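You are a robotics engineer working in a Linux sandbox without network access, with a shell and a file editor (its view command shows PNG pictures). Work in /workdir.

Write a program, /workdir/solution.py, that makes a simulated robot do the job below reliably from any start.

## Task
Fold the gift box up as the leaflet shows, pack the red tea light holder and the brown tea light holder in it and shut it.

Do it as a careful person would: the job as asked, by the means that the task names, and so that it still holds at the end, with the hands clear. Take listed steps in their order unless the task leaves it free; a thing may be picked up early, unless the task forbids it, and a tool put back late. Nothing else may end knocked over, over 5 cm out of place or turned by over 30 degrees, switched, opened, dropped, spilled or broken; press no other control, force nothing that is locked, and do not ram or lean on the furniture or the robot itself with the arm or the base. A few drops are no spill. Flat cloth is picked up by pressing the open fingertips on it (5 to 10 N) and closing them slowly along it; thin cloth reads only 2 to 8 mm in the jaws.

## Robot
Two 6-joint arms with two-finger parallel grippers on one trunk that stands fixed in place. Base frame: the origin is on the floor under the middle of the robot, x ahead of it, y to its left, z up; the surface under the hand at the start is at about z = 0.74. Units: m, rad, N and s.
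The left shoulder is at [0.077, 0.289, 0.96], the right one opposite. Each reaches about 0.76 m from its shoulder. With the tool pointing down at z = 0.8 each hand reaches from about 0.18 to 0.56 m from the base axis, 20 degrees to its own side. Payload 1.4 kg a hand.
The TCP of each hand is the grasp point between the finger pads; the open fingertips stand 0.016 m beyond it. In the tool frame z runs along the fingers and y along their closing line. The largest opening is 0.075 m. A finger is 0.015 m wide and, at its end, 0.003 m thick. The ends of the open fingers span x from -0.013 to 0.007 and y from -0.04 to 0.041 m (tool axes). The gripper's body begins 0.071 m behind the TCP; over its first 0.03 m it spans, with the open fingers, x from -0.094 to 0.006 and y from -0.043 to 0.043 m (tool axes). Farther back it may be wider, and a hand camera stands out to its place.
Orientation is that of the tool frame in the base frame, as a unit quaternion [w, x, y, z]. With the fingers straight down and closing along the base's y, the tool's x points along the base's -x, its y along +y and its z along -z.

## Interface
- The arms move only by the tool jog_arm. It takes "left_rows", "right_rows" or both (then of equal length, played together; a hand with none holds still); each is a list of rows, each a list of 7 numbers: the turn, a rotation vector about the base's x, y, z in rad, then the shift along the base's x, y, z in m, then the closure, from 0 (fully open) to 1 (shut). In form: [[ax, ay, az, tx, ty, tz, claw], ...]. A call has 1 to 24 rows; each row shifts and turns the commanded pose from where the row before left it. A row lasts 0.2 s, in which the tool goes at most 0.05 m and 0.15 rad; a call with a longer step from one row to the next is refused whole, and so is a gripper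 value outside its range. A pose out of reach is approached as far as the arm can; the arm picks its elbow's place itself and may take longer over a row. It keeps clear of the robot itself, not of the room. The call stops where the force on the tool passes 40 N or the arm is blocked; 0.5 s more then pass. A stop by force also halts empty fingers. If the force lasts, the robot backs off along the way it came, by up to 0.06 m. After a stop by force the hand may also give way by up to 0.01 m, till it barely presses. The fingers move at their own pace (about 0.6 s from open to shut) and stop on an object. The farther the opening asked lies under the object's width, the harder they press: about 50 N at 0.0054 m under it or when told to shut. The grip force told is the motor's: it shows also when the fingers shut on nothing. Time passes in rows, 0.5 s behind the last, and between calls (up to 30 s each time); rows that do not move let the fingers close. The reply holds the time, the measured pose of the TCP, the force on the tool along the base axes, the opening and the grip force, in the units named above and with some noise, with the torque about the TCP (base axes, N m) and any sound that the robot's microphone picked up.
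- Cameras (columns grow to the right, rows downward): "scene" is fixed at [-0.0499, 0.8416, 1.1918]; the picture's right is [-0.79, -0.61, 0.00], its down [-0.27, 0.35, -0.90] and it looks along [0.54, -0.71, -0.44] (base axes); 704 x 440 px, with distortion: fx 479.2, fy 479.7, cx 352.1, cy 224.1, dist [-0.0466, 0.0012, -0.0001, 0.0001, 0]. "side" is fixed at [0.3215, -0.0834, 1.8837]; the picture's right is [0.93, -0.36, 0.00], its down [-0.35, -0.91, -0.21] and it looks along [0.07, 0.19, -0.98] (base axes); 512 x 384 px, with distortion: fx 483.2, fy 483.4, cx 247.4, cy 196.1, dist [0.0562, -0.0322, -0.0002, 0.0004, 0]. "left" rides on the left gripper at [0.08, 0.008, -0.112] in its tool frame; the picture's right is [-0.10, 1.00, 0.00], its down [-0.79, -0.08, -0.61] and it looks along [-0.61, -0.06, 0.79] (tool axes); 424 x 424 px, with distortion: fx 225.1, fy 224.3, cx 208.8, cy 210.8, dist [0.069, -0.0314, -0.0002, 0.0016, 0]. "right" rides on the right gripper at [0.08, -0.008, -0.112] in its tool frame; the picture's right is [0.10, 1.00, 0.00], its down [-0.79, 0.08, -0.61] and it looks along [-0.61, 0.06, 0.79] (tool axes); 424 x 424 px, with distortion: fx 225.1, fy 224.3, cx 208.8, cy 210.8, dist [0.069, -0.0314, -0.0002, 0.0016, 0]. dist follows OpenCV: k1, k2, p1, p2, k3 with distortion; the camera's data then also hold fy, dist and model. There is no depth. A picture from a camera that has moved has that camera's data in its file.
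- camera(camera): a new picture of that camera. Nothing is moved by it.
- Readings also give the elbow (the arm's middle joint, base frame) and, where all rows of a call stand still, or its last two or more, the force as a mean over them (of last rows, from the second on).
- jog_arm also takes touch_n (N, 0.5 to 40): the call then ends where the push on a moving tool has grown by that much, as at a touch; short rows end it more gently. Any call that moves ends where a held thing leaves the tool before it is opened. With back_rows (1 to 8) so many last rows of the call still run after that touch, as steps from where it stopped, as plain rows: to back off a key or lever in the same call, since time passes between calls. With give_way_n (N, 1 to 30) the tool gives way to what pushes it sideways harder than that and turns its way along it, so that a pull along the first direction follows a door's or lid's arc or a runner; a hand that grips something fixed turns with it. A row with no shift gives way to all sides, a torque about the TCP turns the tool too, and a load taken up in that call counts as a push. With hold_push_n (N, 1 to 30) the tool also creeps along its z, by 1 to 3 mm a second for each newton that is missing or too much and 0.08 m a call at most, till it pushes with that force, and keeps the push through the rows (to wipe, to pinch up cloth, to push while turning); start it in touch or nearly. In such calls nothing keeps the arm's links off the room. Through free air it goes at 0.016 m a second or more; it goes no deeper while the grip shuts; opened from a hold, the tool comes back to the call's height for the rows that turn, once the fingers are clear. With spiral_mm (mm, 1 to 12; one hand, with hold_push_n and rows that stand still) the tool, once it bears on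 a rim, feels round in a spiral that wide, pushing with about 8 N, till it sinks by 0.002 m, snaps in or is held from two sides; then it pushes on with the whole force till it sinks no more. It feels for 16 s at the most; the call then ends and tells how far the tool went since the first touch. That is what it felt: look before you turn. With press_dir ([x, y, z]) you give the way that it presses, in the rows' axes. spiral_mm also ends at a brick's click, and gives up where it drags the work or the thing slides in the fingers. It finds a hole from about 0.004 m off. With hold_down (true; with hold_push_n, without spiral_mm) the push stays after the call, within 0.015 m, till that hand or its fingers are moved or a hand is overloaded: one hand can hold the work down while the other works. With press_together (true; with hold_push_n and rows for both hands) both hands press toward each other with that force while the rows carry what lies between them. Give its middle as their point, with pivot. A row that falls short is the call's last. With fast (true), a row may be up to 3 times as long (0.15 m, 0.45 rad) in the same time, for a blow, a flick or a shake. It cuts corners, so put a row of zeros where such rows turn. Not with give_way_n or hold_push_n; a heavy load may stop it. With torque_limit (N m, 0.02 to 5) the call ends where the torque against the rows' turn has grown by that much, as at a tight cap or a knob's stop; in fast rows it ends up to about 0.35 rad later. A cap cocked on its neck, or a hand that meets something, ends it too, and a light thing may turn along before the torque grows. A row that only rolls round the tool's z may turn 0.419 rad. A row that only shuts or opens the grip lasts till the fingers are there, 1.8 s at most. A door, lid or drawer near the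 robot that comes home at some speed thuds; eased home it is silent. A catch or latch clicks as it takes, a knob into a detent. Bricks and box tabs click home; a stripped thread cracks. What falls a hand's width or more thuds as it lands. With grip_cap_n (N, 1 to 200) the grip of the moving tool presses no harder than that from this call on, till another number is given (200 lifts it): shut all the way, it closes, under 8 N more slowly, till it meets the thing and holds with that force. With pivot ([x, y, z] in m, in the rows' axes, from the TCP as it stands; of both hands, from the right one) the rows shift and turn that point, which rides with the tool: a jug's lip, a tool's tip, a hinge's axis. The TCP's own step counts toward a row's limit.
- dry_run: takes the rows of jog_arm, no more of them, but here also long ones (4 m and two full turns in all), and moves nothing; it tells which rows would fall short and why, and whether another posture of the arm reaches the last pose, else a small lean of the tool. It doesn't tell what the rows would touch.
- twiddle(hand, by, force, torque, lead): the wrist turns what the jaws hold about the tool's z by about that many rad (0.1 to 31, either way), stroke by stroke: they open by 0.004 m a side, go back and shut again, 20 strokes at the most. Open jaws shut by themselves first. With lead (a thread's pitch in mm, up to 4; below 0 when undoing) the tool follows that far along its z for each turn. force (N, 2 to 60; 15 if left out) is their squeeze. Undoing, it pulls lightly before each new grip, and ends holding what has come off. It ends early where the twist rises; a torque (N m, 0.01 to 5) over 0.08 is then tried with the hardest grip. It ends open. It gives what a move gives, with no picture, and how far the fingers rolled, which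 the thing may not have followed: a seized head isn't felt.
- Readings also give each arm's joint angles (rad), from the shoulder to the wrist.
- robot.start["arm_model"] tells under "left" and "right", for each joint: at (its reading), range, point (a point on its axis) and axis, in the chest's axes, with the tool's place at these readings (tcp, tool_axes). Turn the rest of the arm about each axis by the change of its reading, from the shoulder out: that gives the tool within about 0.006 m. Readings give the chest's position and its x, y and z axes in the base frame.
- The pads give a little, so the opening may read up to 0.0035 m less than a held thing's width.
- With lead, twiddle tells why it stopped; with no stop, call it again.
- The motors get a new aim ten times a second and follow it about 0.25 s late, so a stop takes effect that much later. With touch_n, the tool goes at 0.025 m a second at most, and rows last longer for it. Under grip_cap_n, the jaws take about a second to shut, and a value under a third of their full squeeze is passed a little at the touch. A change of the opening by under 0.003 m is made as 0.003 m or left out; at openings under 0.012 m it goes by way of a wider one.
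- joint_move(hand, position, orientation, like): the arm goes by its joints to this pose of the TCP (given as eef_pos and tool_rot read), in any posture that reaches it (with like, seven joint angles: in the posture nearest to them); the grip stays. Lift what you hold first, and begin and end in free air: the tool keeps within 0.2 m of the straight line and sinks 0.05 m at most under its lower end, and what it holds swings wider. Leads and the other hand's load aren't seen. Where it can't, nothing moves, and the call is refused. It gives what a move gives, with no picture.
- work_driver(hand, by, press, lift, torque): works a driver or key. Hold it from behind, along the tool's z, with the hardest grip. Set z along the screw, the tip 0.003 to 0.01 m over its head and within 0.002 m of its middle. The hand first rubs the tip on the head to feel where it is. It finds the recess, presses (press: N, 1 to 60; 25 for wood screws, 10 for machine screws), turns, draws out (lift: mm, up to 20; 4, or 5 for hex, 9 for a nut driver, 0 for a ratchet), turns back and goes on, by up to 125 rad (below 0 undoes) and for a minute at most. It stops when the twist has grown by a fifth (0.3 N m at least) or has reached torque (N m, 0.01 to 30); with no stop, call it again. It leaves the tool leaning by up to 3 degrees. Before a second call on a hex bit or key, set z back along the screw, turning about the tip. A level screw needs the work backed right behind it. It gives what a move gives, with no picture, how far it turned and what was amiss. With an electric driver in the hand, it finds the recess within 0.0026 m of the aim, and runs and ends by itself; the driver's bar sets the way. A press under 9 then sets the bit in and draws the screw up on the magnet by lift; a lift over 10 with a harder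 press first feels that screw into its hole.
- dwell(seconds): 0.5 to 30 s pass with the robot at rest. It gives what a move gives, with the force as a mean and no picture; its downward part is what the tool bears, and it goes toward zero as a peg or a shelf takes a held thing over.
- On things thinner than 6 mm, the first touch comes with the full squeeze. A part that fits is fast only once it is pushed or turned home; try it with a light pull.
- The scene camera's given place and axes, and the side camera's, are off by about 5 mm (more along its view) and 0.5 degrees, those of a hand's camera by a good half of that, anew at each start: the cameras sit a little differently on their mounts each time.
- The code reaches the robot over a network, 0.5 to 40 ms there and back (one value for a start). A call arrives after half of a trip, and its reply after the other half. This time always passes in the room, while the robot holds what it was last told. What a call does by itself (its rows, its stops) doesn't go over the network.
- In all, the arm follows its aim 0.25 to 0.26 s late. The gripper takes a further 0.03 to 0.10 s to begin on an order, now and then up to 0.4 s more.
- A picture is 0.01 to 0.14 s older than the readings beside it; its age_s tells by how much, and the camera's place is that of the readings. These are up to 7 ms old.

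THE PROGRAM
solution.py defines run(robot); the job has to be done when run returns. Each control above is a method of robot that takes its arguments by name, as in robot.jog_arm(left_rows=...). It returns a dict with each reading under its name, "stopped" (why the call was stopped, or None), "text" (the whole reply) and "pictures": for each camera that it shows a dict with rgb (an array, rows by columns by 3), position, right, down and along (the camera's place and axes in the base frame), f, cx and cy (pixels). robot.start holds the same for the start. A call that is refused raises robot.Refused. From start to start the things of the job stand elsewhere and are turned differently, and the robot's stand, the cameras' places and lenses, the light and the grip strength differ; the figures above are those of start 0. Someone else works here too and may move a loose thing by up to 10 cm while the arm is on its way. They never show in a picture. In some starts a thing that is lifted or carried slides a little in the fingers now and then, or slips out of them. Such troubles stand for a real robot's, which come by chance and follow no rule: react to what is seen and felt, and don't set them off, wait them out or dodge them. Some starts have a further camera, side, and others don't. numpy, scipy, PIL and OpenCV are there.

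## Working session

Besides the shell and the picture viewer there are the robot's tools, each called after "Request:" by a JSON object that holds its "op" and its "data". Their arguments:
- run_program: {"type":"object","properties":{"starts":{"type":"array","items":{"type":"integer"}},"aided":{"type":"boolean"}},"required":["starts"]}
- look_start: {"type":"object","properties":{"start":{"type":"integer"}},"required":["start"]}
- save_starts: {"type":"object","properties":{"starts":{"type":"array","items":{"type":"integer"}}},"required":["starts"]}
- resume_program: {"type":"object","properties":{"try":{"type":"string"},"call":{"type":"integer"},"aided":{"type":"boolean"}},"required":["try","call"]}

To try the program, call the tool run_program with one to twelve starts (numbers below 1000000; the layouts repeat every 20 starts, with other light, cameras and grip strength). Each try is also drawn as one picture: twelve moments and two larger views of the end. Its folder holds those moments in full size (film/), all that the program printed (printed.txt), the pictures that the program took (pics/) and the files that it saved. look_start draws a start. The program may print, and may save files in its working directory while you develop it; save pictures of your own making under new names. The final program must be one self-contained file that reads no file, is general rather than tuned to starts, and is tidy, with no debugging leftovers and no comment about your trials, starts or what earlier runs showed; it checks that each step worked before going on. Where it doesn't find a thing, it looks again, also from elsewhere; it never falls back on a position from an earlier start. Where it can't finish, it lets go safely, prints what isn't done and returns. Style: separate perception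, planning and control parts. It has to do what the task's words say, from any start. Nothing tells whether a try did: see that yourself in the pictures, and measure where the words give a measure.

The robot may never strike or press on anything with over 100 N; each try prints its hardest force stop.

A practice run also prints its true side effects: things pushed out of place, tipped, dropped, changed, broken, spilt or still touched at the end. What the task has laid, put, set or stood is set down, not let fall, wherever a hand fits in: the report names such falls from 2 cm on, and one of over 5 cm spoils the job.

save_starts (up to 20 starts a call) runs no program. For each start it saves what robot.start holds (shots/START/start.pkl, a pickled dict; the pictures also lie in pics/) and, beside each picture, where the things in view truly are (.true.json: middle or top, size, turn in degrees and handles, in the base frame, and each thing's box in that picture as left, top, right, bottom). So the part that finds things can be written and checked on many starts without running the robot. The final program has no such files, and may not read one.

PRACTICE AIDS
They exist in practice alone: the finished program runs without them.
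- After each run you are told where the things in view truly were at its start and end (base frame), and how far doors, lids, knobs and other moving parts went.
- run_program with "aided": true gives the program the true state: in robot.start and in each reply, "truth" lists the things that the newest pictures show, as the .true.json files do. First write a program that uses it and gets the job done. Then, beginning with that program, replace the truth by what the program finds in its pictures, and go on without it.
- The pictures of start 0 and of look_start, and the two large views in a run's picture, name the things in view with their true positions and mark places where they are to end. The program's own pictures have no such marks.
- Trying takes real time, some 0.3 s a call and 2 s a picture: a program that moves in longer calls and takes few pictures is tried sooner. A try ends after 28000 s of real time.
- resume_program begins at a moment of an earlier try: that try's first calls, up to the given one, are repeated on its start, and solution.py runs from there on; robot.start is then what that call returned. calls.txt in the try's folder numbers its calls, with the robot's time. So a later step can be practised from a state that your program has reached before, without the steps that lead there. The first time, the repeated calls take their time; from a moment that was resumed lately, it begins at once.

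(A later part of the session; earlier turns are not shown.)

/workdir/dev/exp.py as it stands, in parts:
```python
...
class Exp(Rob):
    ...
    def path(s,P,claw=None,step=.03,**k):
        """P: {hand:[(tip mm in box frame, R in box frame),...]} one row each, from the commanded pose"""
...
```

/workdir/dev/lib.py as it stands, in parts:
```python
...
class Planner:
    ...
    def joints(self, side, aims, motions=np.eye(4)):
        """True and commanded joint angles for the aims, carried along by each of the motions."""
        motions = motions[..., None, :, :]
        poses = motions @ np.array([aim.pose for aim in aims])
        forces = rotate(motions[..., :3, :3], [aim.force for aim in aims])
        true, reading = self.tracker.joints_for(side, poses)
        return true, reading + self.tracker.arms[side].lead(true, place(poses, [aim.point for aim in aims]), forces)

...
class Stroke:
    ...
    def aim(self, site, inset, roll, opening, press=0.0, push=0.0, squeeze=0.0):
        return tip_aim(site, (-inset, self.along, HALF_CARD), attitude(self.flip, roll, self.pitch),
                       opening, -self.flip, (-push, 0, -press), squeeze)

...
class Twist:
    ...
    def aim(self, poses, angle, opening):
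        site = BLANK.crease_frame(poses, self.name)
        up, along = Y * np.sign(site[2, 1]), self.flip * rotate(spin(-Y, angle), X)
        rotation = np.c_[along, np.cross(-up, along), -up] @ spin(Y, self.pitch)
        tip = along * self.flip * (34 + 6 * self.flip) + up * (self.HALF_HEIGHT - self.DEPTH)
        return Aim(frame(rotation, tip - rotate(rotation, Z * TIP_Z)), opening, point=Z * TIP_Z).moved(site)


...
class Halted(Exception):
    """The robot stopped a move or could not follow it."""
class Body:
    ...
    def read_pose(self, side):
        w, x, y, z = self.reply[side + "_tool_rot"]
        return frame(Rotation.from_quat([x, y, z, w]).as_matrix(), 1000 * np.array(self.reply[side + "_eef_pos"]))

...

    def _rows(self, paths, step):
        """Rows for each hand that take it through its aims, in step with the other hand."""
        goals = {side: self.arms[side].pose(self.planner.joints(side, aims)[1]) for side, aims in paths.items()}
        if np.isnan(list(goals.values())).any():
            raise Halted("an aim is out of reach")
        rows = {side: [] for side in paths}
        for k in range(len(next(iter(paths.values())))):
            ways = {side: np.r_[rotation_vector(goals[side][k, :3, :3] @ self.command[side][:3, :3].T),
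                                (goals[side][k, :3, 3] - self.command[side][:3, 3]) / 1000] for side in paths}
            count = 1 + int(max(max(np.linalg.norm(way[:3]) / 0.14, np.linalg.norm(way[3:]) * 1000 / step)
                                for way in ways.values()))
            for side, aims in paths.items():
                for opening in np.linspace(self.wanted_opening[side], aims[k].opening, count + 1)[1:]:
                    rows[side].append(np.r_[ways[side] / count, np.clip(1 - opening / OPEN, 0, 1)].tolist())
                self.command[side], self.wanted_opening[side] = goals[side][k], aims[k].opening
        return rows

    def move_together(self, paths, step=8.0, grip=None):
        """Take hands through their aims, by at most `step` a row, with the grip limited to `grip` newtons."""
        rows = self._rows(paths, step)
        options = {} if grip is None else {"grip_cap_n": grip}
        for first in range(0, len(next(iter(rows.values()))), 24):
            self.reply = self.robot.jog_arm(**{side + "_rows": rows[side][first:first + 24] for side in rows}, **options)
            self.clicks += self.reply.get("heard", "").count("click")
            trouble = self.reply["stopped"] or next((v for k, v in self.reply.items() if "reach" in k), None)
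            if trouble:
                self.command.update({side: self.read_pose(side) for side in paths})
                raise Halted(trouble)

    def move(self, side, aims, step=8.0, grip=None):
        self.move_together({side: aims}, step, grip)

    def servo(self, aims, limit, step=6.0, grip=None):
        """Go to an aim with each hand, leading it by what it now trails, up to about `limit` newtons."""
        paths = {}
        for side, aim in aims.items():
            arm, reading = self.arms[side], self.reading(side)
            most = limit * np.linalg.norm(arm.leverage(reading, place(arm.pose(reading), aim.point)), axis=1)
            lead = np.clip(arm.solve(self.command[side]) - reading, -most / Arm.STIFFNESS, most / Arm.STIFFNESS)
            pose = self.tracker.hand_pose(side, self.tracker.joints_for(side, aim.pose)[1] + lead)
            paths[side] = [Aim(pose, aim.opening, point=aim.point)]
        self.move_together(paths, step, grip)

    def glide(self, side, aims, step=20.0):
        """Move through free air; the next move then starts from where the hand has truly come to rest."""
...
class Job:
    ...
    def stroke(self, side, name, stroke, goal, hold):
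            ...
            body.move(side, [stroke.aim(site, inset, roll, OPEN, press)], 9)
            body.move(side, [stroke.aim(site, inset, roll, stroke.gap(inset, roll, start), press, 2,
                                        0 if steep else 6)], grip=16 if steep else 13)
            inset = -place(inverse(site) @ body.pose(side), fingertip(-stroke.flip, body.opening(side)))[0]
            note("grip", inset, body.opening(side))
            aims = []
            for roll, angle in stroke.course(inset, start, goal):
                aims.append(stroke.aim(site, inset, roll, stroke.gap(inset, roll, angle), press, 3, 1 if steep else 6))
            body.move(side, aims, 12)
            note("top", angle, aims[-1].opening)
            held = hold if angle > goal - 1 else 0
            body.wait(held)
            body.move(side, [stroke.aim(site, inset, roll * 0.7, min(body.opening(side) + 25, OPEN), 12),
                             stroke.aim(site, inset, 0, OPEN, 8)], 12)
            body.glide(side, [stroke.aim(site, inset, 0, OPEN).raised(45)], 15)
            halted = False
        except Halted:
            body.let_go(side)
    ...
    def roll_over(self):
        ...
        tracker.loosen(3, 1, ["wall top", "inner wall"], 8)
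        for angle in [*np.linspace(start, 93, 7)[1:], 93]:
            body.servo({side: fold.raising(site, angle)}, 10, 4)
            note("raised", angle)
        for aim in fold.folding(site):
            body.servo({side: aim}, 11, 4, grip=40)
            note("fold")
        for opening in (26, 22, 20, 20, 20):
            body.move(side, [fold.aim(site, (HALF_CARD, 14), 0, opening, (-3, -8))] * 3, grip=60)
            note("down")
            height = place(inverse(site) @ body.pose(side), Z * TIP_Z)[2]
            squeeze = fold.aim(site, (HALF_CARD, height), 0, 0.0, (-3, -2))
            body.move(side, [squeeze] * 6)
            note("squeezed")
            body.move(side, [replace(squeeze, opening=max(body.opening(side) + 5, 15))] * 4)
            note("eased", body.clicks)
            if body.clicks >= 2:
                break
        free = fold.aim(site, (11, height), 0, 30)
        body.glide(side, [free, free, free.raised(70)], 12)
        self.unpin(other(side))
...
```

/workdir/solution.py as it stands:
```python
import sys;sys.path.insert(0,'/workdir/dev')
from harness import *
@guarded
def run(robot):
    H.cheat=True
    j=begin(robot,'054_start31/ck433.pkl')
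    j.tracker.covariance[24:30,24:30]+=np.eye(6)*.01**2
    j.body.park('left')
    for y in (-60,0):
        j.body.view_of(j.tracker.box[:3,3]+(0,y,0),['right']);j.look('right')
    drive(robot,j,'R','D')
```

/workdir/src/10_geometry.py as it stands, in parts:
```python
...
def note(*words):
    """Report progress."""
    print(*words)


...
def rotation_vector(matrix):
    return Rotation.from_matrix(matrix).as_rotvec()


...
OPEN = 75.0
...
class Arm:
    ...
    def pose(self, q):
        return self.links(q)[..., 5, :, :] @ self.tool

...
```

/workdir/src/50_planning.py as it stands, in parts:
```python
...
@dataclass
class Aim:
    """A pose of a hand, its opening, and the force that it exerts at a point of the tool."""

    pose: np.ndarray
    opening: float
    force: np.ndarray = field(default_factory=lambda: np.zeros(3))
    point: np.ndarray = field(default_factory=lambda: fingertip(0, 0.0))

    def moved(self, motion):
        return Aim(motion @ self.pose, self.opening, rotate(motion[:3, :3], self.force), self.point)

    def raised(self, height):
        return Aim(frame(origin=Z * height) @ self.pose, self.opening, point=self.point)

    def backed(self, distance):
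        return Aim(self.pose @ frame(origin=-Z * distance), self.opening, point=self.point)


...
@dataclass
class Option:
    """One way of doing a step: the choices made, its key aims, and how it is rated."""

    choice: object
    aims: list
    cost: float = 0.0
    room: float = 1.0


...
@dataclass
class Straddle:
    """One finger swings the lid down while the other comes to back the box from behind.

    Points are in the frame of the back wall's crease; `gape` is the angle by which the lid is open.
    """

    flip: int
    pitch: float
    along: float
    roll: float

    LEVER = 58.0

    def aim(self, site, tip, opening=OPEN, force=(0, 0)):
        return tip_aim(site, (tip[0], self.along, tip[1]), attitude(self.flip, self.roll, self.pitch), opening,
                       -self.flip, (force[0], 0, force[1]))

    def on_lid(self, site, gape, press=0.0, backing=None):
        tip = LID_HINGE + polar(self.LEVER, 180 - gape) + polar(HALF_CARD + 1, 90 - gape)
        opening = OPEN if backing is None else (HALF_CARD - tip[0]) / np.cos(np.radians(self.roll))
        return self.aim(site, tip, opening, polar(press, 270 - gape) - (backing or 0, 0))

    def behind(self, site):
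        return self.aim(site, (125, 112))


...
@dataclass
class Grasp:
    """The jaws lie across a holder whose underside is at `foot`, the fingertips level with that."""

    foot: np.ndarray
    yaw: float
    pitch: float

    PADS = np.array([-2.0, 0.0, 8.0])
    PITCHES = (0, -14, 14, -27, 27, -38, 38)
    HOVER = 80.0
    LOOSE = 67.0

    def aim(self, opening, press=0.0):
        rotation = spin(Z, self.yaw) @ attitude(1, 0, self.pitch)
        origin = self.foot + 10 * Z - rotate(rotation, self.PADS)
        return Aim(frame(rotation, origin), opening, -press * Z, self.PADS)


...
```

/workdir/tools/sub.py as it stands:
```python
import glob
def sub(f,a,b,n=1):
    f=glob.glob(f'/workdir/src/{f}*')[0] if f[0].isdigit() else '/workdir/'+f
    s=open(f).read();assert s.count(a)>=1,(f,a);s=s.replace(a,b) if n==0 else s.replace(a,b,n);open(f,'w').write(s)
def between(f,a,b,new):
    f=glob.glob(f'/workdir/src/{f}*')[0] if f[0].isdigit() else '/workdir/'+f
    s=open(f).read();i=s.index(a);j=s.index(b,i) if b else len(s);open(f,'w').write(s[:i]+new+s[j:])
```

```bash
cd /workdir; head -30 src/10_geometry.py | grep -n import; cat src/00* 2>/dev/null | head -30; cat tools/build.py; PYTHONPATH=tools python3 - <<'E'
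from sub import *
between('60','    def _rows(self','    def servo(','''    def _rows(self, paths, step):
        """Rows for each hand that take it through its aims, in step with the other hand, and each row's aim."""
        goals = {side: self.arms[side].pose(self.planner.joints(side, aims)[1]) for side, aims in paths.items()}
        if np.isnan(list(goals.values())).any():
            raise Halted("an aim is out of reach")
        rows, heading_for = {side: [] for side in paths}, []
        for k in range(len(next(iter(paths.values())))):
            ways = {side: np.r_[rotation_vector(goals[side][k, :3, :3] @ self.command[side][:3, :3].T),
                                (goals[side][k, :3, 3] - self.command[side][:3, 3]) / 1000] for side in paths}
            count = 1 + int(max(max(np.linalg.norm(way[:3]) / 0.14, np.linalg.norm(way[3:]) * 1000 / step)
                                for way in ways.values()))
            heading_for += [k] * count
            for side, aims in paths.items():
                for opening in np.linspace(self.wanted_opening[side], aims[k].opening, count + 1)[1:]:
                    rows[side].append(np.r_[ways[side] / count, np.clip(1 - opening / OPEN, 0, 1)].tolist())
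                self.command[side], self.wanted_opening[side] = goals[side][k], aims[k].opening
        return rows, heading_for

    def move_together(self, paths, step=8.0, grip=None, slips=0):
        """Take hands through their aims, by at most `step` a row, with the grip limited to `grip` newtons.

        Card that folds between the jaws feels like a thing slipping out; so many `slips` are passed over.
        """
        rows, heading_for = self._rows(paths, step)
        options = {} if grip is None else {"grip_cap_n": grip}
        for first in range(0, len(heading_for), 24):
            self.reply = self.robot.jog_arm(**{side + "_rows": rows[side][first:first + 24] for side in rows}, **options)
            self.clicks += self.reply.get("heard", "").count("click")
            trouble = self.reply["stopped"] or next((v for k, v in self.reply.items() if "reach" in k), None)
            if trouble:
                self.command.update({side: self.read_pose(side) for side in paths})
                slip = re.search(r"row (\\d+).*left the tool", trouble)
                if not (slip and slips):
                    raise Halted(trouble)
                row = min(first + int(slip[1]), len(heading_for)) - 1
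                self.wanted_opening.update({side: OPEN * (1 - rows[side][row][6]) for side in paths})
                note("slip", row)
                return self.move_together({side: aims[heading_for[row]:] for side, aims in paths.items()},
                                          step, grip, slips - 1)

    def move(self, side, aims, step=8.0, grip=None, slips=0):
        self.move_together({side: aims}, step, grip, slips)

''')
sub('60','def servo(self, aims, limit, step=6.0, grip=None):','def servo(self, aims, limit, step=6.0, grip=None):')
sub('60','''        self.move_together(paths, step, grip)

    def glide''','''        self.move_together(paths, step, grip, slips=2)

    def glide''')
sub('70','''            body.move(side, aims, 12)
            note("top"''','''            body.move(side, aims, 12, slips=2)
            note("top"''')
sub('70','''(-3, -8))] * 3, grip=60)''','''(-3, -8))] * 3, grip=60, slips=2)''')
sub('70','''            body.move(side, [squeeze] * 6)''','''            body.move(side, [squeeze] * 6, slips=2)''')
E
grep -n "^import\|^from" src/*.py
```

```text
7:from contextlib import suppress
8:from copy import deepcopy
9:from dataclasses import dataclass, field, replace
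10:from itertools import product
12:import cv2
13:import numpy as np
14:from scipy.ndimage import distance_transform_edt, map_coordinates
15:from scipy.optimize import brentq
16:from scipy.spatial import cKDTree
17:from scipy.spatial.transform import Rotation
"""build.py [driver]: concatenates src/*.py -> dev/lib.py ; with 'final' also -> solution.py"""
import glob,sys
s=''.join(open(f).read() for f in sorted(glob.glob('/workdir/src/*.py')))
open('/workdir/dev/lib.py','w').write(s)
if len(sys.argv)>1 and sys.argv[1]=='final': open('/workdir/solution.py','w').write(s)
src/10_geometry.py:7:from contextlib import suppress
src/10_geometry.py:8:from copy import deepcopy
src/10_geometry.py:9:from dataclasses import dataclass, field, replace
src/10_geometry.py:10:from itertools import product
src/10_geometry.py:12:import cv2
src/10_geometry.py:13:import numpy as np
src/10_geometry.py:14:from scipy.ndimage import distance_transform_edt, map_coordinates
src/10_geometry.py:15:from scipy.optimize import brentq
src/10_geometry.py:16:from scipy.spatial import cKDTree
src/10_geometry.py:17:from scipy.spatial.transform import Rotation
```

```bash
cd /workdir; sed -i 's/^from contextlib import suppress/import re\nfrom contextlib import suppress/' src/10_geometry.py; python3 tools/build.py; python3 -c "import sys;sys.path.insert(0,'dev');import lib"
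```

```text
(no output)
```

Request:
{"op": "resume_program", "data": {"try": "054_start31", "call": 433, "aided": true}}

```text
start 31: the program ran to its end; ended at 1780 s after 460 calls; force stops 0; side effects: none; picture: runs/062_start31/film.png
truly, at the start (base frame, m): gift box middle [0.389, 0.175, 0.741], turned 4.0 degrees; tea light holder middle [0.292, -0.126, 0.749], turned 93.0 degrees; gift box inside top [0.389, 0.177, 0.743], turned 4.0 degrees; tea light holder middle [0.441, -0.125, 0.749], turned 115.0 degrees; gift box left side middle [0.279, 0.168, 0.741], turned to 0.0 degrees (shut 90.0, open 0.0); gift box back wall middle [0.382, 0.281, 0.741], turned to -0.0 degrees (shut 90.0, open 0.0); gift box front wall middle [0.397, 0.07, 0.741], turned to -0.0 degrees (shut 90.0, open 0.0); maple band middle [0.325, -0.243, 0.746], turned -90.0 degrees; gift box left back ear middle [0.272, 0.273, 0.741], turned to 0.0 degrees (shut 90.0, open 0.0); gift box left front ear middle [0.286, 0.06, 0.741], turned to -0.0 degrees (shut 90.0, open 0.0); gift box wall top middle [0.399, 0.042, 0.741], turned to -0.0 degrees (shut 90.0, open 0.0); gift box right side middle [0.5, 0.183, 0.741], turned to 0.0 degrees (shut 90.0, open 0.0); gift box inner wall middle [0.4, 0.016, 0.741], turned to 0.0 degrees (shut 90.0, open 0.0); mill head middle [0.435, -0.243, 0.759], turned -90.0 degrees; gift box right back ear middle [0.492, 0.288, 0.741], turned to 0.0 degrees (shut 90.0, open 0.0); gift box right front ear middle [0.507, 0.076, 0.741], turned to -0.0 degrees (shut 90.0, open 0.0)
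truly, at the end (base frame, m): gift box middle [0.346, -0.021, 0.741], turned -12.0 degrees; tea light holder middle [0.303, -0.011, 0.752], turned 23.0 degrees; gift box inside top [0.346, -0.019, 0.743], turned -12.0 degrees; tea light holder middle [0.378, -0.032, 0.752], turned -15.0 degrees; gift box lid flap middle [0.355, 0.024, 0.93], turned to 61.6 degrees (shut 90.0, open 0.0); gift box lid middle [0.364, 0.065, 0.853], turned to 54.6 degrees (shut 90.0, open 0.0); gift box left lid wing middle [0.281, 0.064, 0.85], turned to 92.4 degrees (shut 90.0, open 0.0); gift box right lid wing middle [0.44, 0.03, 0.85], turned to 91.4 degrees (shut 90.0, open 0.0); gift box left back ear middle [0.305, 0.069, 0.765], turned to 88.3 degrees (shut 90.0, open 0.0); gift box back wall middle [0.366, 0.073, 0.761], turned to 52.7 degrees (shut 90.0, open 0.0); gift box right back ear middle [0.42, 0.044, 0.765], turned to 87.9 degrees (shut 90.0, open 0.0); gift box wall top middle [0.33, -0.098, 0.79], turned to 89.7 degrees (shut 90.0, open 0.0); gift box left side middle [0.262, -0.003, 0.766], turned to 91.4 degrees (shut 90.0, open 0.0); gift box right side middle [0.43, -0.039, 0.766], turned to 91.0 degrees (shut 90.0, open 0.0); gift box inner wall middle [0.33, -0.094, 0.766], turned to 89.4 degrees (shut 90.0, open 0.0); gift box front wall middle [0.329, -0.101, 0.766], turned to 89.4 degrees (shut 90.0, open 0.0)
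truly, parts that move: gift box left side turns from 90 (shut) to 0 (open) degrees: 0 at the start, 0 to 91.7 on the way, 91.4 at the end; gift box back wall turns from 90 (shut) to 0 (open) degrees: -0 at the start, -1.1 to 90.5 on the way, 52.7 at the end; gift box front wall turns from 90 (shut) to 0 (open) degrees: -0 at the start, -0 to 91.6 on the way, 89.4 at the end; gift box left back ear turns from 90 (shut) to 0 (open) degrees: 0 at the start, 0 to 105.2 on the way, 88.3 at the end; gift box left front ear turns from 90 (shut) to 0 (open) degrees: -0 at the start, -0 to 106.6 on the way, 89.6 at the end; gift box wall top turns from 90 (shut) to 0 (open) degrees: -0 at the start, -0 to 99.1 on the way, 89.7 at the end; gift box right side turns from 90 (shut) to 0 (open) degrees: 0 at the start, 0 to 91.7 on the way, 91 at the end; gift box inner wall turns from 90 (shut) to 0 (open) degrees: 0 at the start, 0 to 108.5 on the way, 89.4 at the end
```

```bash
cd /workdir; W=150 tools/k - 476 900 | grep -v "^... look.*err" | grep -vE " (grip|top) " | sed -E 's/ [LR]W9[0-9]//g; s/ F89 T[89][0-9] I[89][0-9]//' | head -100
```

```text
476 slip 5 | r [-1.5 -86. 31.8] f12 w19 | F90 T98 I50
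477 fold | r [5.5 -54.9 21.6] F[0 4 -12] f18 w20 | F90 T99 I56
478 fold | r [8.6 -51.7 21.9] F[0 0 -10] f16 w18 | F89 T97 I62
479 down | r [9.4 -58.3 -1.2] F[0 -1 -2] f7 w26 | F89 T98 I61
480 squeezed | r [9. -52.2 0.2] F[0 -1 0] f5 w12 | F89 T71 I104
481 eased 0 | r [8.6 -52.1 -0.4] F[0 -2 0] f3 w17 | F89 T70 I105
482 down | r [8.4 -64.1 -0.7] F[0 0 -3] f5 w20 | F89 T70 I105
483 squeezed | r [8.8 -55.6 0.2] F[-1 0 -1] f7 w9 | F90 T72 I108
484 eased 2 | r [8.2 -55.2 -0.1] F[0 -1 0] f5 w15 |
492 === MARK R t 943 (339, 152, 0, -3.0, 0)
492 plan left 1.0 Stroke(-1, p0, a0, r38, press=20.0) None | r [15.4 -107.7 146.4] f8 w75 |
534 === MARK W1 t 1043 (339, 151, 1, -2.0, 0)
534 slide left Pinch(name='near side', -1, p0, a0) [384. 164.] 0.0 1.0 | l [63. 141.1 143.1] f4 w75 |
544 plan left 1.0 Stroke(1, p0, a0, r38, press=20.0) None | l [7.6 -21.5 133. ] f3 w74 |
597 === MARK W2 t 1191 (386, 165, 1, 0.0, 0)
597 plan left 0.9 Stroke(1, p-12, a0, r38, press=20.0) None | l [-47.9 64.6 125.7] f8 w75 |
639 === MARK P t 1257 P65 (386, 168, 0, 0.0, 0)
639 slide left Pinch(name='near side', -1, p0, a0) [384. 65.] -0.0 0.1 | l [12.7 194.7 143.2] f8 w75 | P65
649 plan left 0.3 Swing(1, p-24, a30, r-42) [4. -22. 1.5] | l [5.4 -22.4 133.3] f8 w74 | P65
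664 lifted | l [-28.7 210.5 162.2] F[-2 -2 2] f2 w2 | D14 P64
671 pushed | l [-28. 45.3 168.7] F[1 -4 -2] f6 w75 | B90 D16 P65
678 === MARK B t 1373 B43 D4 P64 (391, 64, 0, -1.0, 0)
680 carry left 1.0 Grasp(foot=array([281.5, -126.3, 740. ]), yaw=(120.0), p0) Grasp(foot=array([346.9, 70.7, 743. ]), yaw=(60.0), pitch=0) | r [-72.8 
686 holder [5.8 -2. 0. ] | l [-101.7 -192.3 88.6] f6 w75 | B43 D4 P64
689 holder [2.2 0.7 0. ] | l [-97.2 -195. 43.6] f1 w75 | B43 D4 P64
691 down | l [-97.3 -190.3 12.9] F[0 -1 -5] f6 w74 | B43 D4 P64
692 gripped | l [-94. -192.8 12.2] F[0 -1 -3] f4 w56 | B43 D4 P64
701 set | l [-39. 6.1 11.5] F[0 0 -4] f3 w56 | B43 D4 P64
704 === MARK H1 t 1411 B43 D4 P64 (391, 64, 0, -1.0, 0)
706 carry right 1.0 Grasp(foot=array([432.2, -127.1, 740. ]), yaw=(0.0), p0) Grasp(foot=array([422.3, 70.2, 743. ]), yaw=(240.0), pitch=0) | r [49. -2
713 holder [-2.5 1. 0. ] | r [47.7 -192.3 88.3] f2 w75 | B43 D4 P64
716 holder [-0.6 2.6 0. ] | r [46.6 -191.9 43. ] f3 w75 | B43 D4 P64
718 down | r [38.4 -191.8 5. ] F[1 1 -3] f9 w75 | B43 D4 P64
719 gripped | r [41.8 -189.9 4.8] f1 w56 | B43 D4 P64
727 set | r [33.5 4.6 10.7] F[1 0 -5] f6 w56 | B43 D4 P64
732 === MARK H2 t 1470 B43 D4 P64 (391, 65, 0, -1.0, 0)
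732 plan left 1.0 Straddle(1, p0, a0, r-32) Tuck(flip=1, pitch=0, along=0, roll=40) | l [36. 47.9 189. ] f5 w74 | B43 D4 P64
740 gape 110 l[-9 93 108] w74 r[-7 -84 35] F[0 1 1] w0 B82 D8 P64 (391, 66, 0, -1.0, 0)
741 gape 90 l[-9 74 108] w74 r[-7 -84 35] F[0 1 1] w0 B90 D10 P64 (391, 66, 0, -1.0, 0)
742 gape 75 l[-9 63 105] F[0 -1 -1] w74 r[-7 -84 35] F[0 1 1] w0 B90 D19 P64 (391, 66, 0, -1.0, 0)
743 gape 60 l[-8 52 100] F[0 -2 -2] w74 r[-7 -84 35] F[0 1 1] w0 B90 D31 P64 (391, 66, 0, -1.0, 0)
744 gape 45 l[-8 40 91] F[0 -2 -3] w75 r[-7 -84 35] F[0 1 1] w0 B90 D45 P64 (391, 66, 0, -1.0, 0)
745 gape 35 l[-8 32 83] F[0 -1 -3] w74 r[-7 -84 35] F[0 1 1] w0 B90 D55 P64 (391, 66, 0, -1.0, 0)
746 gape 25 l[-8 27 74] F[0 0 -3] w75 r[-7 -84 35] F[0 1 1] w0 B90 D66 P64 (391, 66, 0, -1.0, 0)
748 backed l[-7 25 67] F[0 -2 -4] w63 r[-9 -85 35] F[0 1 1] w0 B90 D74 P64 (391, 67, 0, 0.0, 0)
753 push 15.0 70 l[-7 22 68] F[0 -2 -4] w63 r[-11 -86 60] w0 B90 D75 P71 (391, 67, 0, 0.0, 0)
754 push 15.0 85 l[-8 23 67] F[0 -2 -4] w63 r[-12 -82 56] F[1 2 -1] w0 B89 D76 P79 (392, 67, 0, 0.0, 0)
755 push 15.0 100 l[-8 23 67] F[0 -2 -3] w63 r[-12 -81 56] F[2 7 -5] w0 B89 D76 P80 (392, 67, 0, 0.0, 0)
756 push 15.0 114 l[-7 22 67] F[0 -4 -5] w63 r[-7 -84 48] F[1 10 -6] w0 B90 D75 P81 (394, 73, 0, 0.0, 0)
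757 push 15.0 114 l[-7 22 67] F[0 -6 -6] w63 r[-7 -84 48] F[0 12 -5] w0 B90 D75 P82 (394, 74, 0, 0.0, 0)
758 down 0.3 l[-7 21 67] F[0 -9 -8] w63 r[-7 -84 48] F[0 14 -5] w0 B90 D75 P82 (394, 74, 0, 0.0, 0)
759 down 0.7 l[-7 21 66] F[0 -13 -10] w63 r[-7 -84 48] F[-1 15 -3] w0 B90 D75 P82 (394, 74, 0, 0.0, 0)
760 down 1 l[-7 21 66] F[0 -16 -12] w63 r[-9 -72 75] F[0 17 -5] w0 B90 D76 P79 (394, 74, 0, 0.0, 0)
761 down 1 l[-7 22 66] F[1 -19 -15] w63 r[-9 -71 75] F[0 17 -8] w0 B89 D78 P77 (394, 74, 0, 0.0, 0)
762 down 1 l[-7 24 66] F[1 -21 -17] w63 r[-10 -70 74] F[1 17 -10] w0 B86 D80 P74 (394, 74, 0, 0.0, 0)
764 press 6 l[-6 33 59] F[0 4 -5] w61 r[-1 -64 101] F[0 0 -1] w0 B87 D88 P42 (387, 37, 0, -4.0, 0)
765 press 10 l[-6 32 59] F[0 5 -7] w62 r[-2 -75 101] F[0 1 -1] w0 B87 D88 P40 (388, 49, 0, -3.0, 0)
770 plan left 1.0 Straddle(1, p0, a0, r-32) Tuck(flip=1, pitch=0, along=0, roll=40) | l [5.4 115.2 159.1] f3 w75 | B53 D54 P56
778 gape 110 l[-9 93 107] w75 r[-8 -82 36] F[0 0 1] w0 B52 D54 P56 (386, 44, 0, -3.0, 0)
779 gape 90 l[-8 74 109] F[0 1 0] w75 r[-8 -82 36] F[0 0 1] w0 B60 D56 P56 (386, 44, 0, -3.0, 0)
780 gape 75 l[-8 61 107] F[0 0 -1] w75 r[-8 -82 36] F[0 0 1] w0 B65 D59 P56 (386, 44, 0, -3.0, 0)
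781 gape 60 l[-8 58 106] F[0 -5 -6] w75 r[-6 -82 35] F[0 0 1] w0 B66 D59 P56 (386, 44, 0, -4.0, 0)
782 gape 45 l[-7 56 106] F[1 -8 -10] w75 r[-7 -81 34] F[0 2 0] w0 B67 D59 P56 (387, 37, 0, -4.0, 0)
783 gape 35 l[-6 36 97] F[0 -1 -5] w75 r[-7 -81 34] F[0 2 0] w0 B80 D59 P56 (387, 37, 0, -4.0, 0)
784 gape 25 l[-6 29 92] F[0 -1 -6] w75 r[-7 -81 34] F[0 3 0] w0 B83 D61 P56 (387, 37, 0, -4.0, 0)
786 backed l[-6 28 64] F[0 0 -2] w63 r[-8 -83 34] F[0 1 1] w0 B86 D80 P56 (387, 42, 0, -4.0, 0)
791 push 13.3 70 l[-7 25 65] F[0 0 -2] w63 r[-10 -85 57] w0 B86 D81 P66 (388, 42, 0, -4.0, 0)
792 push 13.3 85 l[-7 25 64] F[0 0 -1] w63 r[-9 -83 53] F[0 2 -2] w0 B86 D81 P70 (388, 43, 0, -4.0, 0)
793 push 13.3 100 l[-7 25 64] F[0 -1 -1] w63 r[-11 -82 53] F[0 6 -6] w0 B86 D81 P72 (389, 45, 0, -3.0, 0)
794 push 13.3 114 l[-7 23 63] F[0 -4 -3] w64 r[-10 -83 52] F[1 11 -9] w0 B88 D79 P74 (390, 52, 0, -3.0, 0)
795 push 13.3 114 l[-7 22 63] F[-1 -6 -4] w64 r[-10 -83 51] F[1 13 -10] w0 B89 D79 P74 (390, 52, 0, -3.0, 0)
796 down 0.3 l[-7 22 63] F[0 -9 -5] w63 r[-10 -83 51] F[1 16 -12] w0 B89 D78 P75 (390, 52, 0, -3.0, 0)
797 down 0.7 l[-6 22 63] F[0 -13 -7] w63 r[-10 -83 51] F[1 17 -12] w0 B89 D78 P75 (390, 52, 0, -3.0, 0)
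798 down 1 l[-6 22 63] F[0 -17 -10] w63 r[-10 -83 51] F[0 15 -9] w0 B90 D77 P76 (390, 52, 0, -3.0, 0)
799 down 1 l[-6 21 63] F[1 -19 -10] w62 r[-10 -83 51] F[0 14 -6] w0 B90 D77 P76 (390, 52, 0, -3.0, 0)
800 down 1 l[-6 22 63] F[2 -21 -12] w62 r[-9 -83 51] F[-1 12 -1] w0 B90 D77 P76 (390, 52, 0, -3.0, 0)
802 press 6 l[-6 33 59] F[-1 4 -3] w61 r[-1 -74 79] w0 B87 D86 P52 (379, 12, 0, -6.0, 0)
803 press 10 l[-7 34 56] F[0 4 -6] w61 r[-3 -89 79] w0 B87 D88 P44 (382, 27, 0, -6.0, 0)
808 plan left 1.0 Straddle(1, p0, a0, r-32) Tuck(flip=1, pitch=0, along=0, roll=40) | l [-27. 80.6 165.2] f3 w75 | B59 D58 P62
817 gape 110 l[-8 90 107] F[0 0 1] w75 r[-7 -85 37] F[0 0 1] w0 B54 D54 P62 (383, 33, 0, -5.0, 0)
818 gape 90 l[-8 71 108] w75 r[-7 -84 37] F[0 0 1] w0 B62 D57 P62 (383, 33, 0, -5.0, 0)
819 gape 75 l[-7 59 106] F[0 -1 -1] w75 r[-7 -84 37] F[0 0 1] w0 B66 D59 P62 (383, 33, 0, -5.0, 0)
820 gape 60 l[-6 57 106] F[0 -6 -7] w75 r[-7 -84 37] F[0 1 1] w0 B66 D59 P62 (383, 32, 0, -5.0, 0)
821 gape 45 l[-6 35 97] F[0 -1 -3] w75 r[-9 -85 36] F[0 1 1] w0 B79 D59 P62 (384, 31, 0, -5.0, 0)
822 gape 35 l[-6 30 94] F[0 -3 -5] w75 r[-9 -85 36] F[0 1 1] w0 B81 D61 P62 (384, 31, 0, -5.0, 0)
823 gape 25 l[-7 26 73] F[0 0 -3] w75 r[-9 -85 36] F[0 1 1] w0 B85 D73 P62 (384, 31, 0, -5.0, 0)
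825 backed l[-7 26 64] F[0 -2 -3] w63 r[-9 -85 36] F[0 1 1] w0 B87 D80 P62 (384, 32, 0, -5.0, 0)
830 push 12.6 70 l[-7 23 65] F[0 -2 -3] w63 r[-11 -87 54] F[0 1 -1] w0 B86 D81 P66 (384, 32, 0, -5.0, 0)
831 push 12.6 85 l[-7 23 64] F[0 -2 -3] w63 r[-10 -85 52] F[0 4 -4] w0 B86 D82 P70 (384, 32, 0, -5.0, 0)
832 push 12.6 100 l[-7 23 64] F[0 -3 -3] w63 r[-10 -84 51] F[1 9 -8] w0 B86 D81 P71 (385, 35, 0, -5.0, 0)
833 push 12.6 114 l[-7 23 63] F[0 -6 -5] w62 r[-9 -84 50] F[1 13 -11] w0 B87 D82 P70 (387, 42, 0, -5.0, 0)
834 push 12.6 114 l[-7 23 63] F[-1 -9 -6] w62 r[-9 -84 50] F[1 15 -12] w0 B87 D82 P70 (387, 42, 0, -5.0, 0)
835 down 0.3 l[-7 21 63] F[-1 -12 -8] w63 r[-10 -84 49] F[1 18 -14] w0 B89 D80 P73 (387, 42, 0, -5.0, 0)
836 down 0.7 l[-7 19 63] F[-1 -14 -9] w63 r[-9 -86 49] F[1 17 -12] w0 B90 D78 P76 (387, 43, 0, -5.0, 0)
837 down 1 l[-6 19 63] F[0 -17 -10] w63 r[-9 -86 49] F[1 15 -8] w0 B90 D78 P75 (387, 43, 0, -5.0, 0)
838 down 1 l[-6 21 63] F[1 -20 -11] w62 r[-9 -86 49] F[0 13 -4] w0 B90 D78 P75 (387, 42, 0, -5.0, 0)
839 down 1 l[-6 21 64] F[2 -22 -12] w62 r[-9 -86 48] F[-1 12 1] w0 B90 D78 P76 (387, 42, 1, -5.0, 0)
841 press 6 l[-6 30 60] F[-1 1 -6] w61 r[-1 -73 76] w0 B87 D86 P52 (376, -1, 0, -9.0, 0)
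842 press 10 l[-6 31 58] F[-1 4 -7] w62 r[-1 -85 76] w0 B87 D88 P43 (376, 11, 0, -8.0, 0)
847 plan left 0.9 Straddle(1, p0, a0, r-32) Tuck(flip=1, pitch=0, along=0, roll=40) | l [-28.2 82.2 165.3] f3 w75 | B59 D58 P61
```

View /workdir/runs/062_start31/film.png

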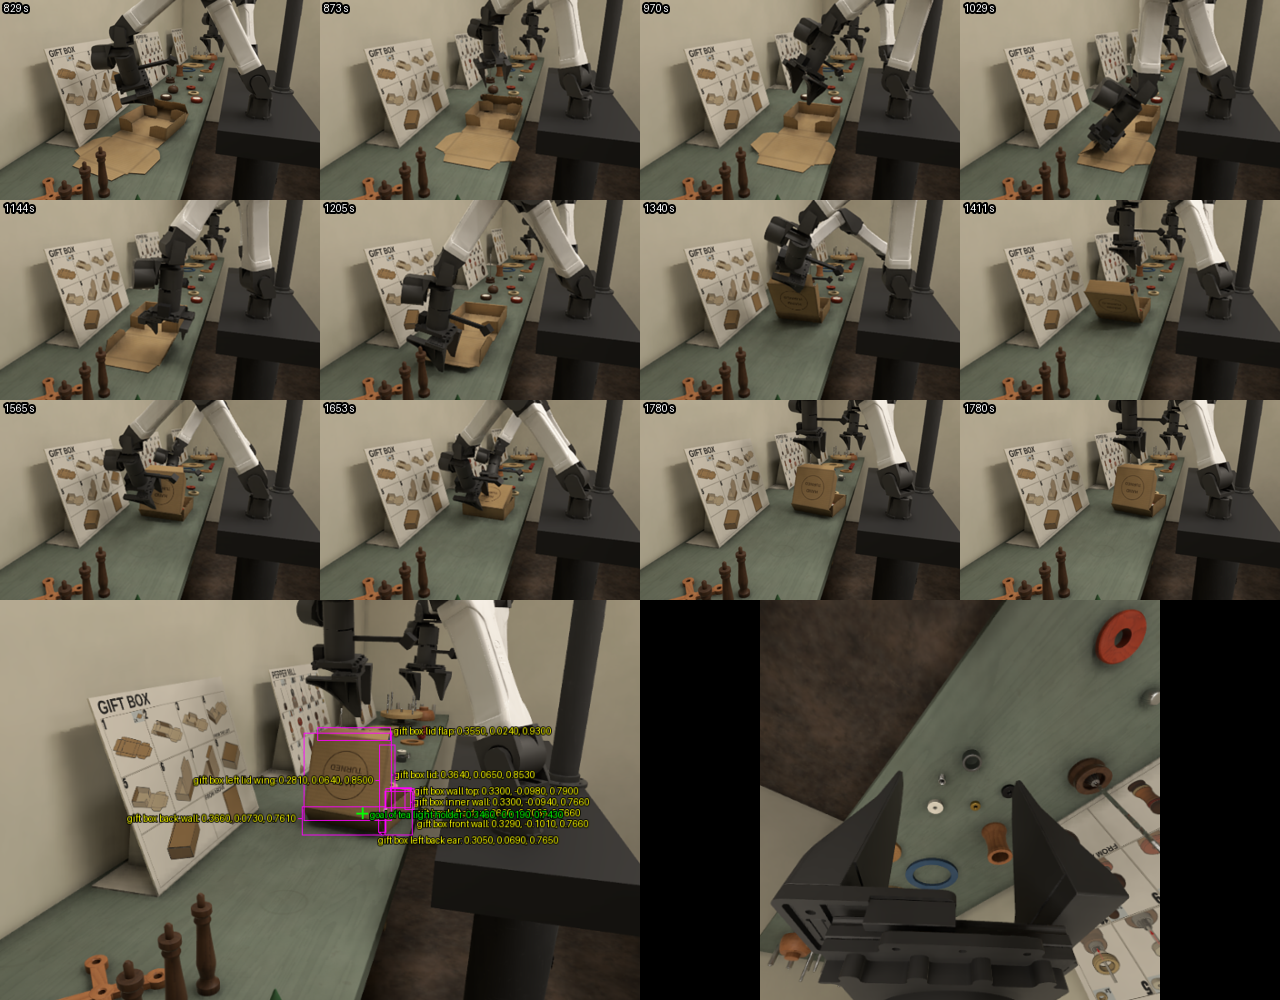

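```bash
cd /workdir; python3 - <<'E'
s=open('src/50_planning.py').read()
i=s.index('class Straddle');j=s.index('class Grasp')
print(s[i-11:j])
i=s.index('class Aim');j=s.index('class Option')
print(s[i-11:j])
E
cat > solution.py <<'E'
def run(robot):
    print({k:v for k,v in robot.start.items() if k.startswith('left_') and ('force' in k or 'pos' in k)})
E
```

```text
@dataclass
class Straddle:
    """One finger swings the lid down while the other comes to back the box from behind.

    Points are in the frame of the back wall's crease; `gape` is the angle by which the lid is open.
    """

    flip: int
    pitch: float
    along: float
    roll: float

    LEVER = 58.0

    def aim(self, site, tip, opening=OPEN, force=(0, 0)):
        return tip_aim(site, (tip[0], self.along, tip[1]), attitude(self.flip, self.roll, self.pitch), opening,
                       -self.flip, (force[0], 0, force[1]))

    def on_lid(self, site, gape, press=0.0, backing=None):
        tip = LID_HINGE + polar(self.LEVER, 180 - gape) + polar(HALF_CARD + 1, 90 - gape)
        opening = OPEN if backing is None else (HALF_CARD - tip[0]) / np.cos(np.radians(self.roll))
        return self.aim(site, tip, opening, polar(press, 270 - gape) - (backing or 0, 0))

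    def behind(self, site):
        return self.aim(site, (125, 112))


def straddle_options(planner):
    site, options = BLANK.crease_frame(planner.tracker.panel_poses(), "back wall"), []
    for flip, pitch, along, roll in product((1, -1), (0, -12, 12, -24, 24), (0, -30, 30), (-32,)):
        straddle = Straddle(flip, pitch, along, roll)
        aims = [straddle.behind(site), straddle.on_lid(site, 90, 2), straddle.on_lid(site, 25, 3, 4),
                straddle.on_lid(site, 0, 5)]
        options.append(Option(straddle, aims, abs(pitch) / 100 + abs(along) / 400))
    return options


@dataclass
class Tuck:
    """Shut fingers stop the box from the front, then push the flap in over the front wall.

    Points are in the frame of the back wall's crease.
    """

    flip: int
    pitch: float
    along: float
    roll: float

    def aim(self, site, tip, push=0.0):
        return tip_aim(site, (tip[0], self.along, tip[1]), attitude(self.flip, self.roll, self.pitch), 0.0,
                       force=(push, 0, 0))

    def stop(self, site, push=0.0, back_off=0.0):
        return self.aim(site, (-167.5 - back_off, 36), push)

    def on_flap(self, site, gape, angle, push=0.0, back_off=0.0):
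        way = 180 - gape + angle
        tip = LID_HINGE + polar(LID_LENGTH, 180 - gape) + polar(28, way) + polar(4 + back_off, way - 90)
        return self.aim(site, tip, push)


def tuck_options(planner):
    site, options = BLANK.crease_frame(planner.tracker.panel_poses(), "back wall"), []
    for flip, pitch, along, roll in product((1, -1), (0, -12, 12, -24, 24), (0, -25, 25), (40,)):
        tuck = Tuck(flip, pitch, along, roll)
        aims = [tuck.stop(site, 0, 15).raised(60), tuck.stop(site, 3), tuck.on_flap(site, 25, 60, 0, 22),
                tuck.on_flap(site, 18, 112, 5)]
        options.append(Option(tuck, aims, abs(pitch) / 100 + abs(along) / 400))
    return options


@dataclass

@dataclass
class Aim:
    """A pose of a hand, its opening, and the force that it exerts at a point of the tool."""

    pose: np.ndarray
    opening: float
    force: np.ndarray = field(default_factory=lambda: np.zeros(3))
    point: np.ndarray = field(default_factory=lambda: fingertip(0, 0.0))

    def moved(self, motion):
        return Aim(motion @ self.pose, self.opening, rotate(motion[:3, :3], self.force), self.point)

    def raised(self, height):
        return Aim(frame(origin=Z * height) @ self.pose, self.opening, point=self.point)

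    def backed(self, distance):
        return Aim(self.pose @ frame(origin=-Z * distance), self.opening, point=self.point)


def attitude(flip, roll=0.0, pitch=0.0):
    """Fingers down and closing along x, finger `flip` towards +x.

    Roll lifts that finger by turning about y; pitch leans the hand about its closing line.
    """
    return spin(-Y, roll) @ np.c_[flip * Y, flip * X, -Z] @ spin(Y, pitch)


def tip_aim(site, at, rotation, opening, finger=0, force=(0, 0, 0), squeeze=0.0):
    """The aim that puts a fingertip at a point; point, rotation and force are in the site's frame."""
    point = fingertip(finger, opening)
    point[0] = 4.0 if rotation[2, 0] < 0.05 else -3.0
    local = Aim(frame(rotation, at - rotate(rotation, point)), max(opening - squeeze, 0.0),
                np.array(force, float), point)
    return local.moved(site)


def leaning(leans, yaws=8, ways=8):
    """Attitudes with the fingers down, turned and leant every way, each with its lean."""
    return [(spin(rotate(spin(Z, way), X), lean) @ spin(Z, yaw) @ attitude(1), lean)
            for lean in leans for way in np.arange(ways if lean else 1) * 360 / ways
            for yaw in np.arange(yaws) * 360 / yaws]


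def body_clearance(centres):
    """Clearance from the robot's own base plate, as its guard reckons it."""
    beyond = np.stack([centres[..., 0] - 168, np.maximum(784 - centres[..., 2], centres[..., 2] - 877)], -1)
    distance = np.linalg.norm(np.maximum(beyond, 0), axis=-1) + np.minimum(beyond.max(-1), 0)
    return (distance - SPHERE_RADII).min(-1) + 16


def arm_clearance(centres, others):
    """Clearance between two arms, as the robot's guard reckons it."""
    a, b = np.float32(centres[..., BULKY, :] - 500), np.float32(others[..., BULKY, :] - 500)
    squares = dot(a, a)[..., :, None] + dot(b, b)[..., None, :] - 2 * a @ np.swapaxes(b, -1, -2)
    radii = np.float32(SPHERE_RADII[BULKY])
    return (np.sqrt(abs(squares)) - (radii[:, None] + radii)).min((-1, -2)) + 16


def other(side):
    return SIDES[side == "left"]


@dataclass
```

Request:
{"op": "resume_program", "data": {"try": "062_start31", "call": 477}}

```text
start 31: the program ran to its end; ended at 915 s after 0 calls; force stops 0; side effects: gift front is still touched; gift inner is still touched; picture: runs/063_start31/film.png
truly, at the start (base frame, m): gift box middle [0.389, 0.175, 0.741], turned 4.0 degrees; tea light holder middle [0.292, -0.126, 0.749], turned 93.0 degrees; gift box inside top [0.389, 0.177, 0.743], turned 4.0 degrees; tea light holder middle [0.441, -0.125, 0.749], turned 115.0 degrees; gift box left side middle [0.279, 0.168, 0.741], turned to 0.0 degrees (shut 90.0, open 0.0); gift box back wall middle [0.382, 0.281, 0.741], turned to -0.0 degrees (shut 90.0, open 0.0); gift box front wall middle [0.397, 0.07, 0.741], turned to -0.0 degrees (shut 90.0, open 0.0); maple band middle [0.325, -0.243, 0.746], turned -90.0 degrees; gift box left back ear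 middle [0.272, 0.273, 0.741], turned to 0.0 degrees (shut 90.0, open 0.0); gift box left front ear middle [0.286, 0.06, 0.741], turned to -0.0 degrees (shut 90.0, open 0.0); gift box wall top middle [0.399, 0.042, 0.741], turned to -0.0 degrees (shut 90.0, open 0.0); gift box right side middle [0.5, 0.183, 0.741], turned to 0.0 degrees (shut 90.0, open 0.0); gift box inner wall middle [0.4, 0.016, 0.741], turned to 0.0 degrees (shut 90.0, open 0.0); mill head middle [0.435, -0.243, 0.759], turned -90.0 degrees; gift box right back ear middle [0.492, 0.288, 0.741], turned to 0.0 degrees (shut 90.0, open 0.0); gift box right front ear middle [0.507, 0.076, 0.741], turned to -0.0 degrees (shut 90.0, open 0.0)
truly, at the end (base frame, m): gift box middle [0.342, 0.163, 0.741], turned -1.0 degrees; tea light holder middle [0.292, -0.126, 0.749], turned 93.0 degrees; gift box inside top [0.342, 0.165, 0.743], turned -1.0 degrees; tea light holder middle [0.441, -0.125, 0.749], turned 115.0 degrees; gift box wall top middle [0.34, 0.086, 0.789], turned to 99.1 degrees (shut 90.0, open 0.0); gift box inner wall middle [0.341, 0.098, 0.767], turned to 56.4 degrees (shut 90.0, open 0.0); gift box front wall middle [0.34, 0.082, 0.766], turned to 90.5 degrees (shut 90.0, open 0.0); gift box right front ear middle [0.397, 0.084, 0.765], turned to 90.5 degrees (shut 90.0, open 0.0); gift box left front ear middle [0.284, 0.087, 0.765], turned to 90.5 degrees (shut 90.0, open 0.0); gift box left back ear middle [0.285, 0.246, 0.765], turned to 82.9 degrees (shut 90.0, open 0.0); gift box back wall middle [0.345, 0.269, 0.741], turned to 0.0 degrees (shut 90.0, open 0.0); gift box right back ear middle [0.403, 0.243, 0.765], turned to 82.6 degrees (shut 90.0, open 0.0); gift box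 left side middle [0.256, 0.165, 0.766], turned to 91.4 degrees (shut 90.0, open 0.0); gift box right side middle [0.428, 0.161, 0.766], turned to 91.5 degrees (shut 90.0, open 0.0); gift box lid middle [0.348, 0.369, 0.741], turned to -0.0 degrees (shut 90.0, open 0.0); gift box left lid wing middle [0.247, 0.375, 0.742], turned to 0.1 degrees (shut 90.0, open 0.0)
truly, parts that move: gift box left side turns from 90 (shut) to 0 (open) degrees: 0 at the start, 0 to 91.7 on the way, 91.4 at the end; gift box back wall turns from 90 (shut) to 0 (open) degrees: -0 at the start, -0.1 to 0.5 on the way, 0 at the end; gift box front wall turns from 90 (shut) to 0 (open) degrees: -0 at the start, -0 to 91.6 on the way, 90.5 at the end; gift box left back ear turns from 90 (shut) to 0 (open) degrees: 0 at the start, 0 to 82.9 on the way, 82.9 at the end; gift box left front ear turns from 90 (shut) to 0 (open) degrees: -0 at the start, -0 to 106.6 on the way, 90.5 at the end; gift box wall top turns from 90 (shut) to 0 (open) degrees: -0 at the start, -0 to 99.1 on the way, 99.1 at the end; gift box right side turns from 90 (shut) to 0 (open) degrees: 0 at the start, 0 to 91.7 on the way, 91.5 at the end; gift box inner wall turns from 90 (shut) to 0 (open) degrees: 0 at the start, 0 to 56.4 on the way, 56.4 at the end
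{'left_eef_pos': [0.3392, 0.1965, 0.7607], 'left_wrist_force': [-0.8, -0.1, 1.1], 'left_grasp_force': 28.7}
```

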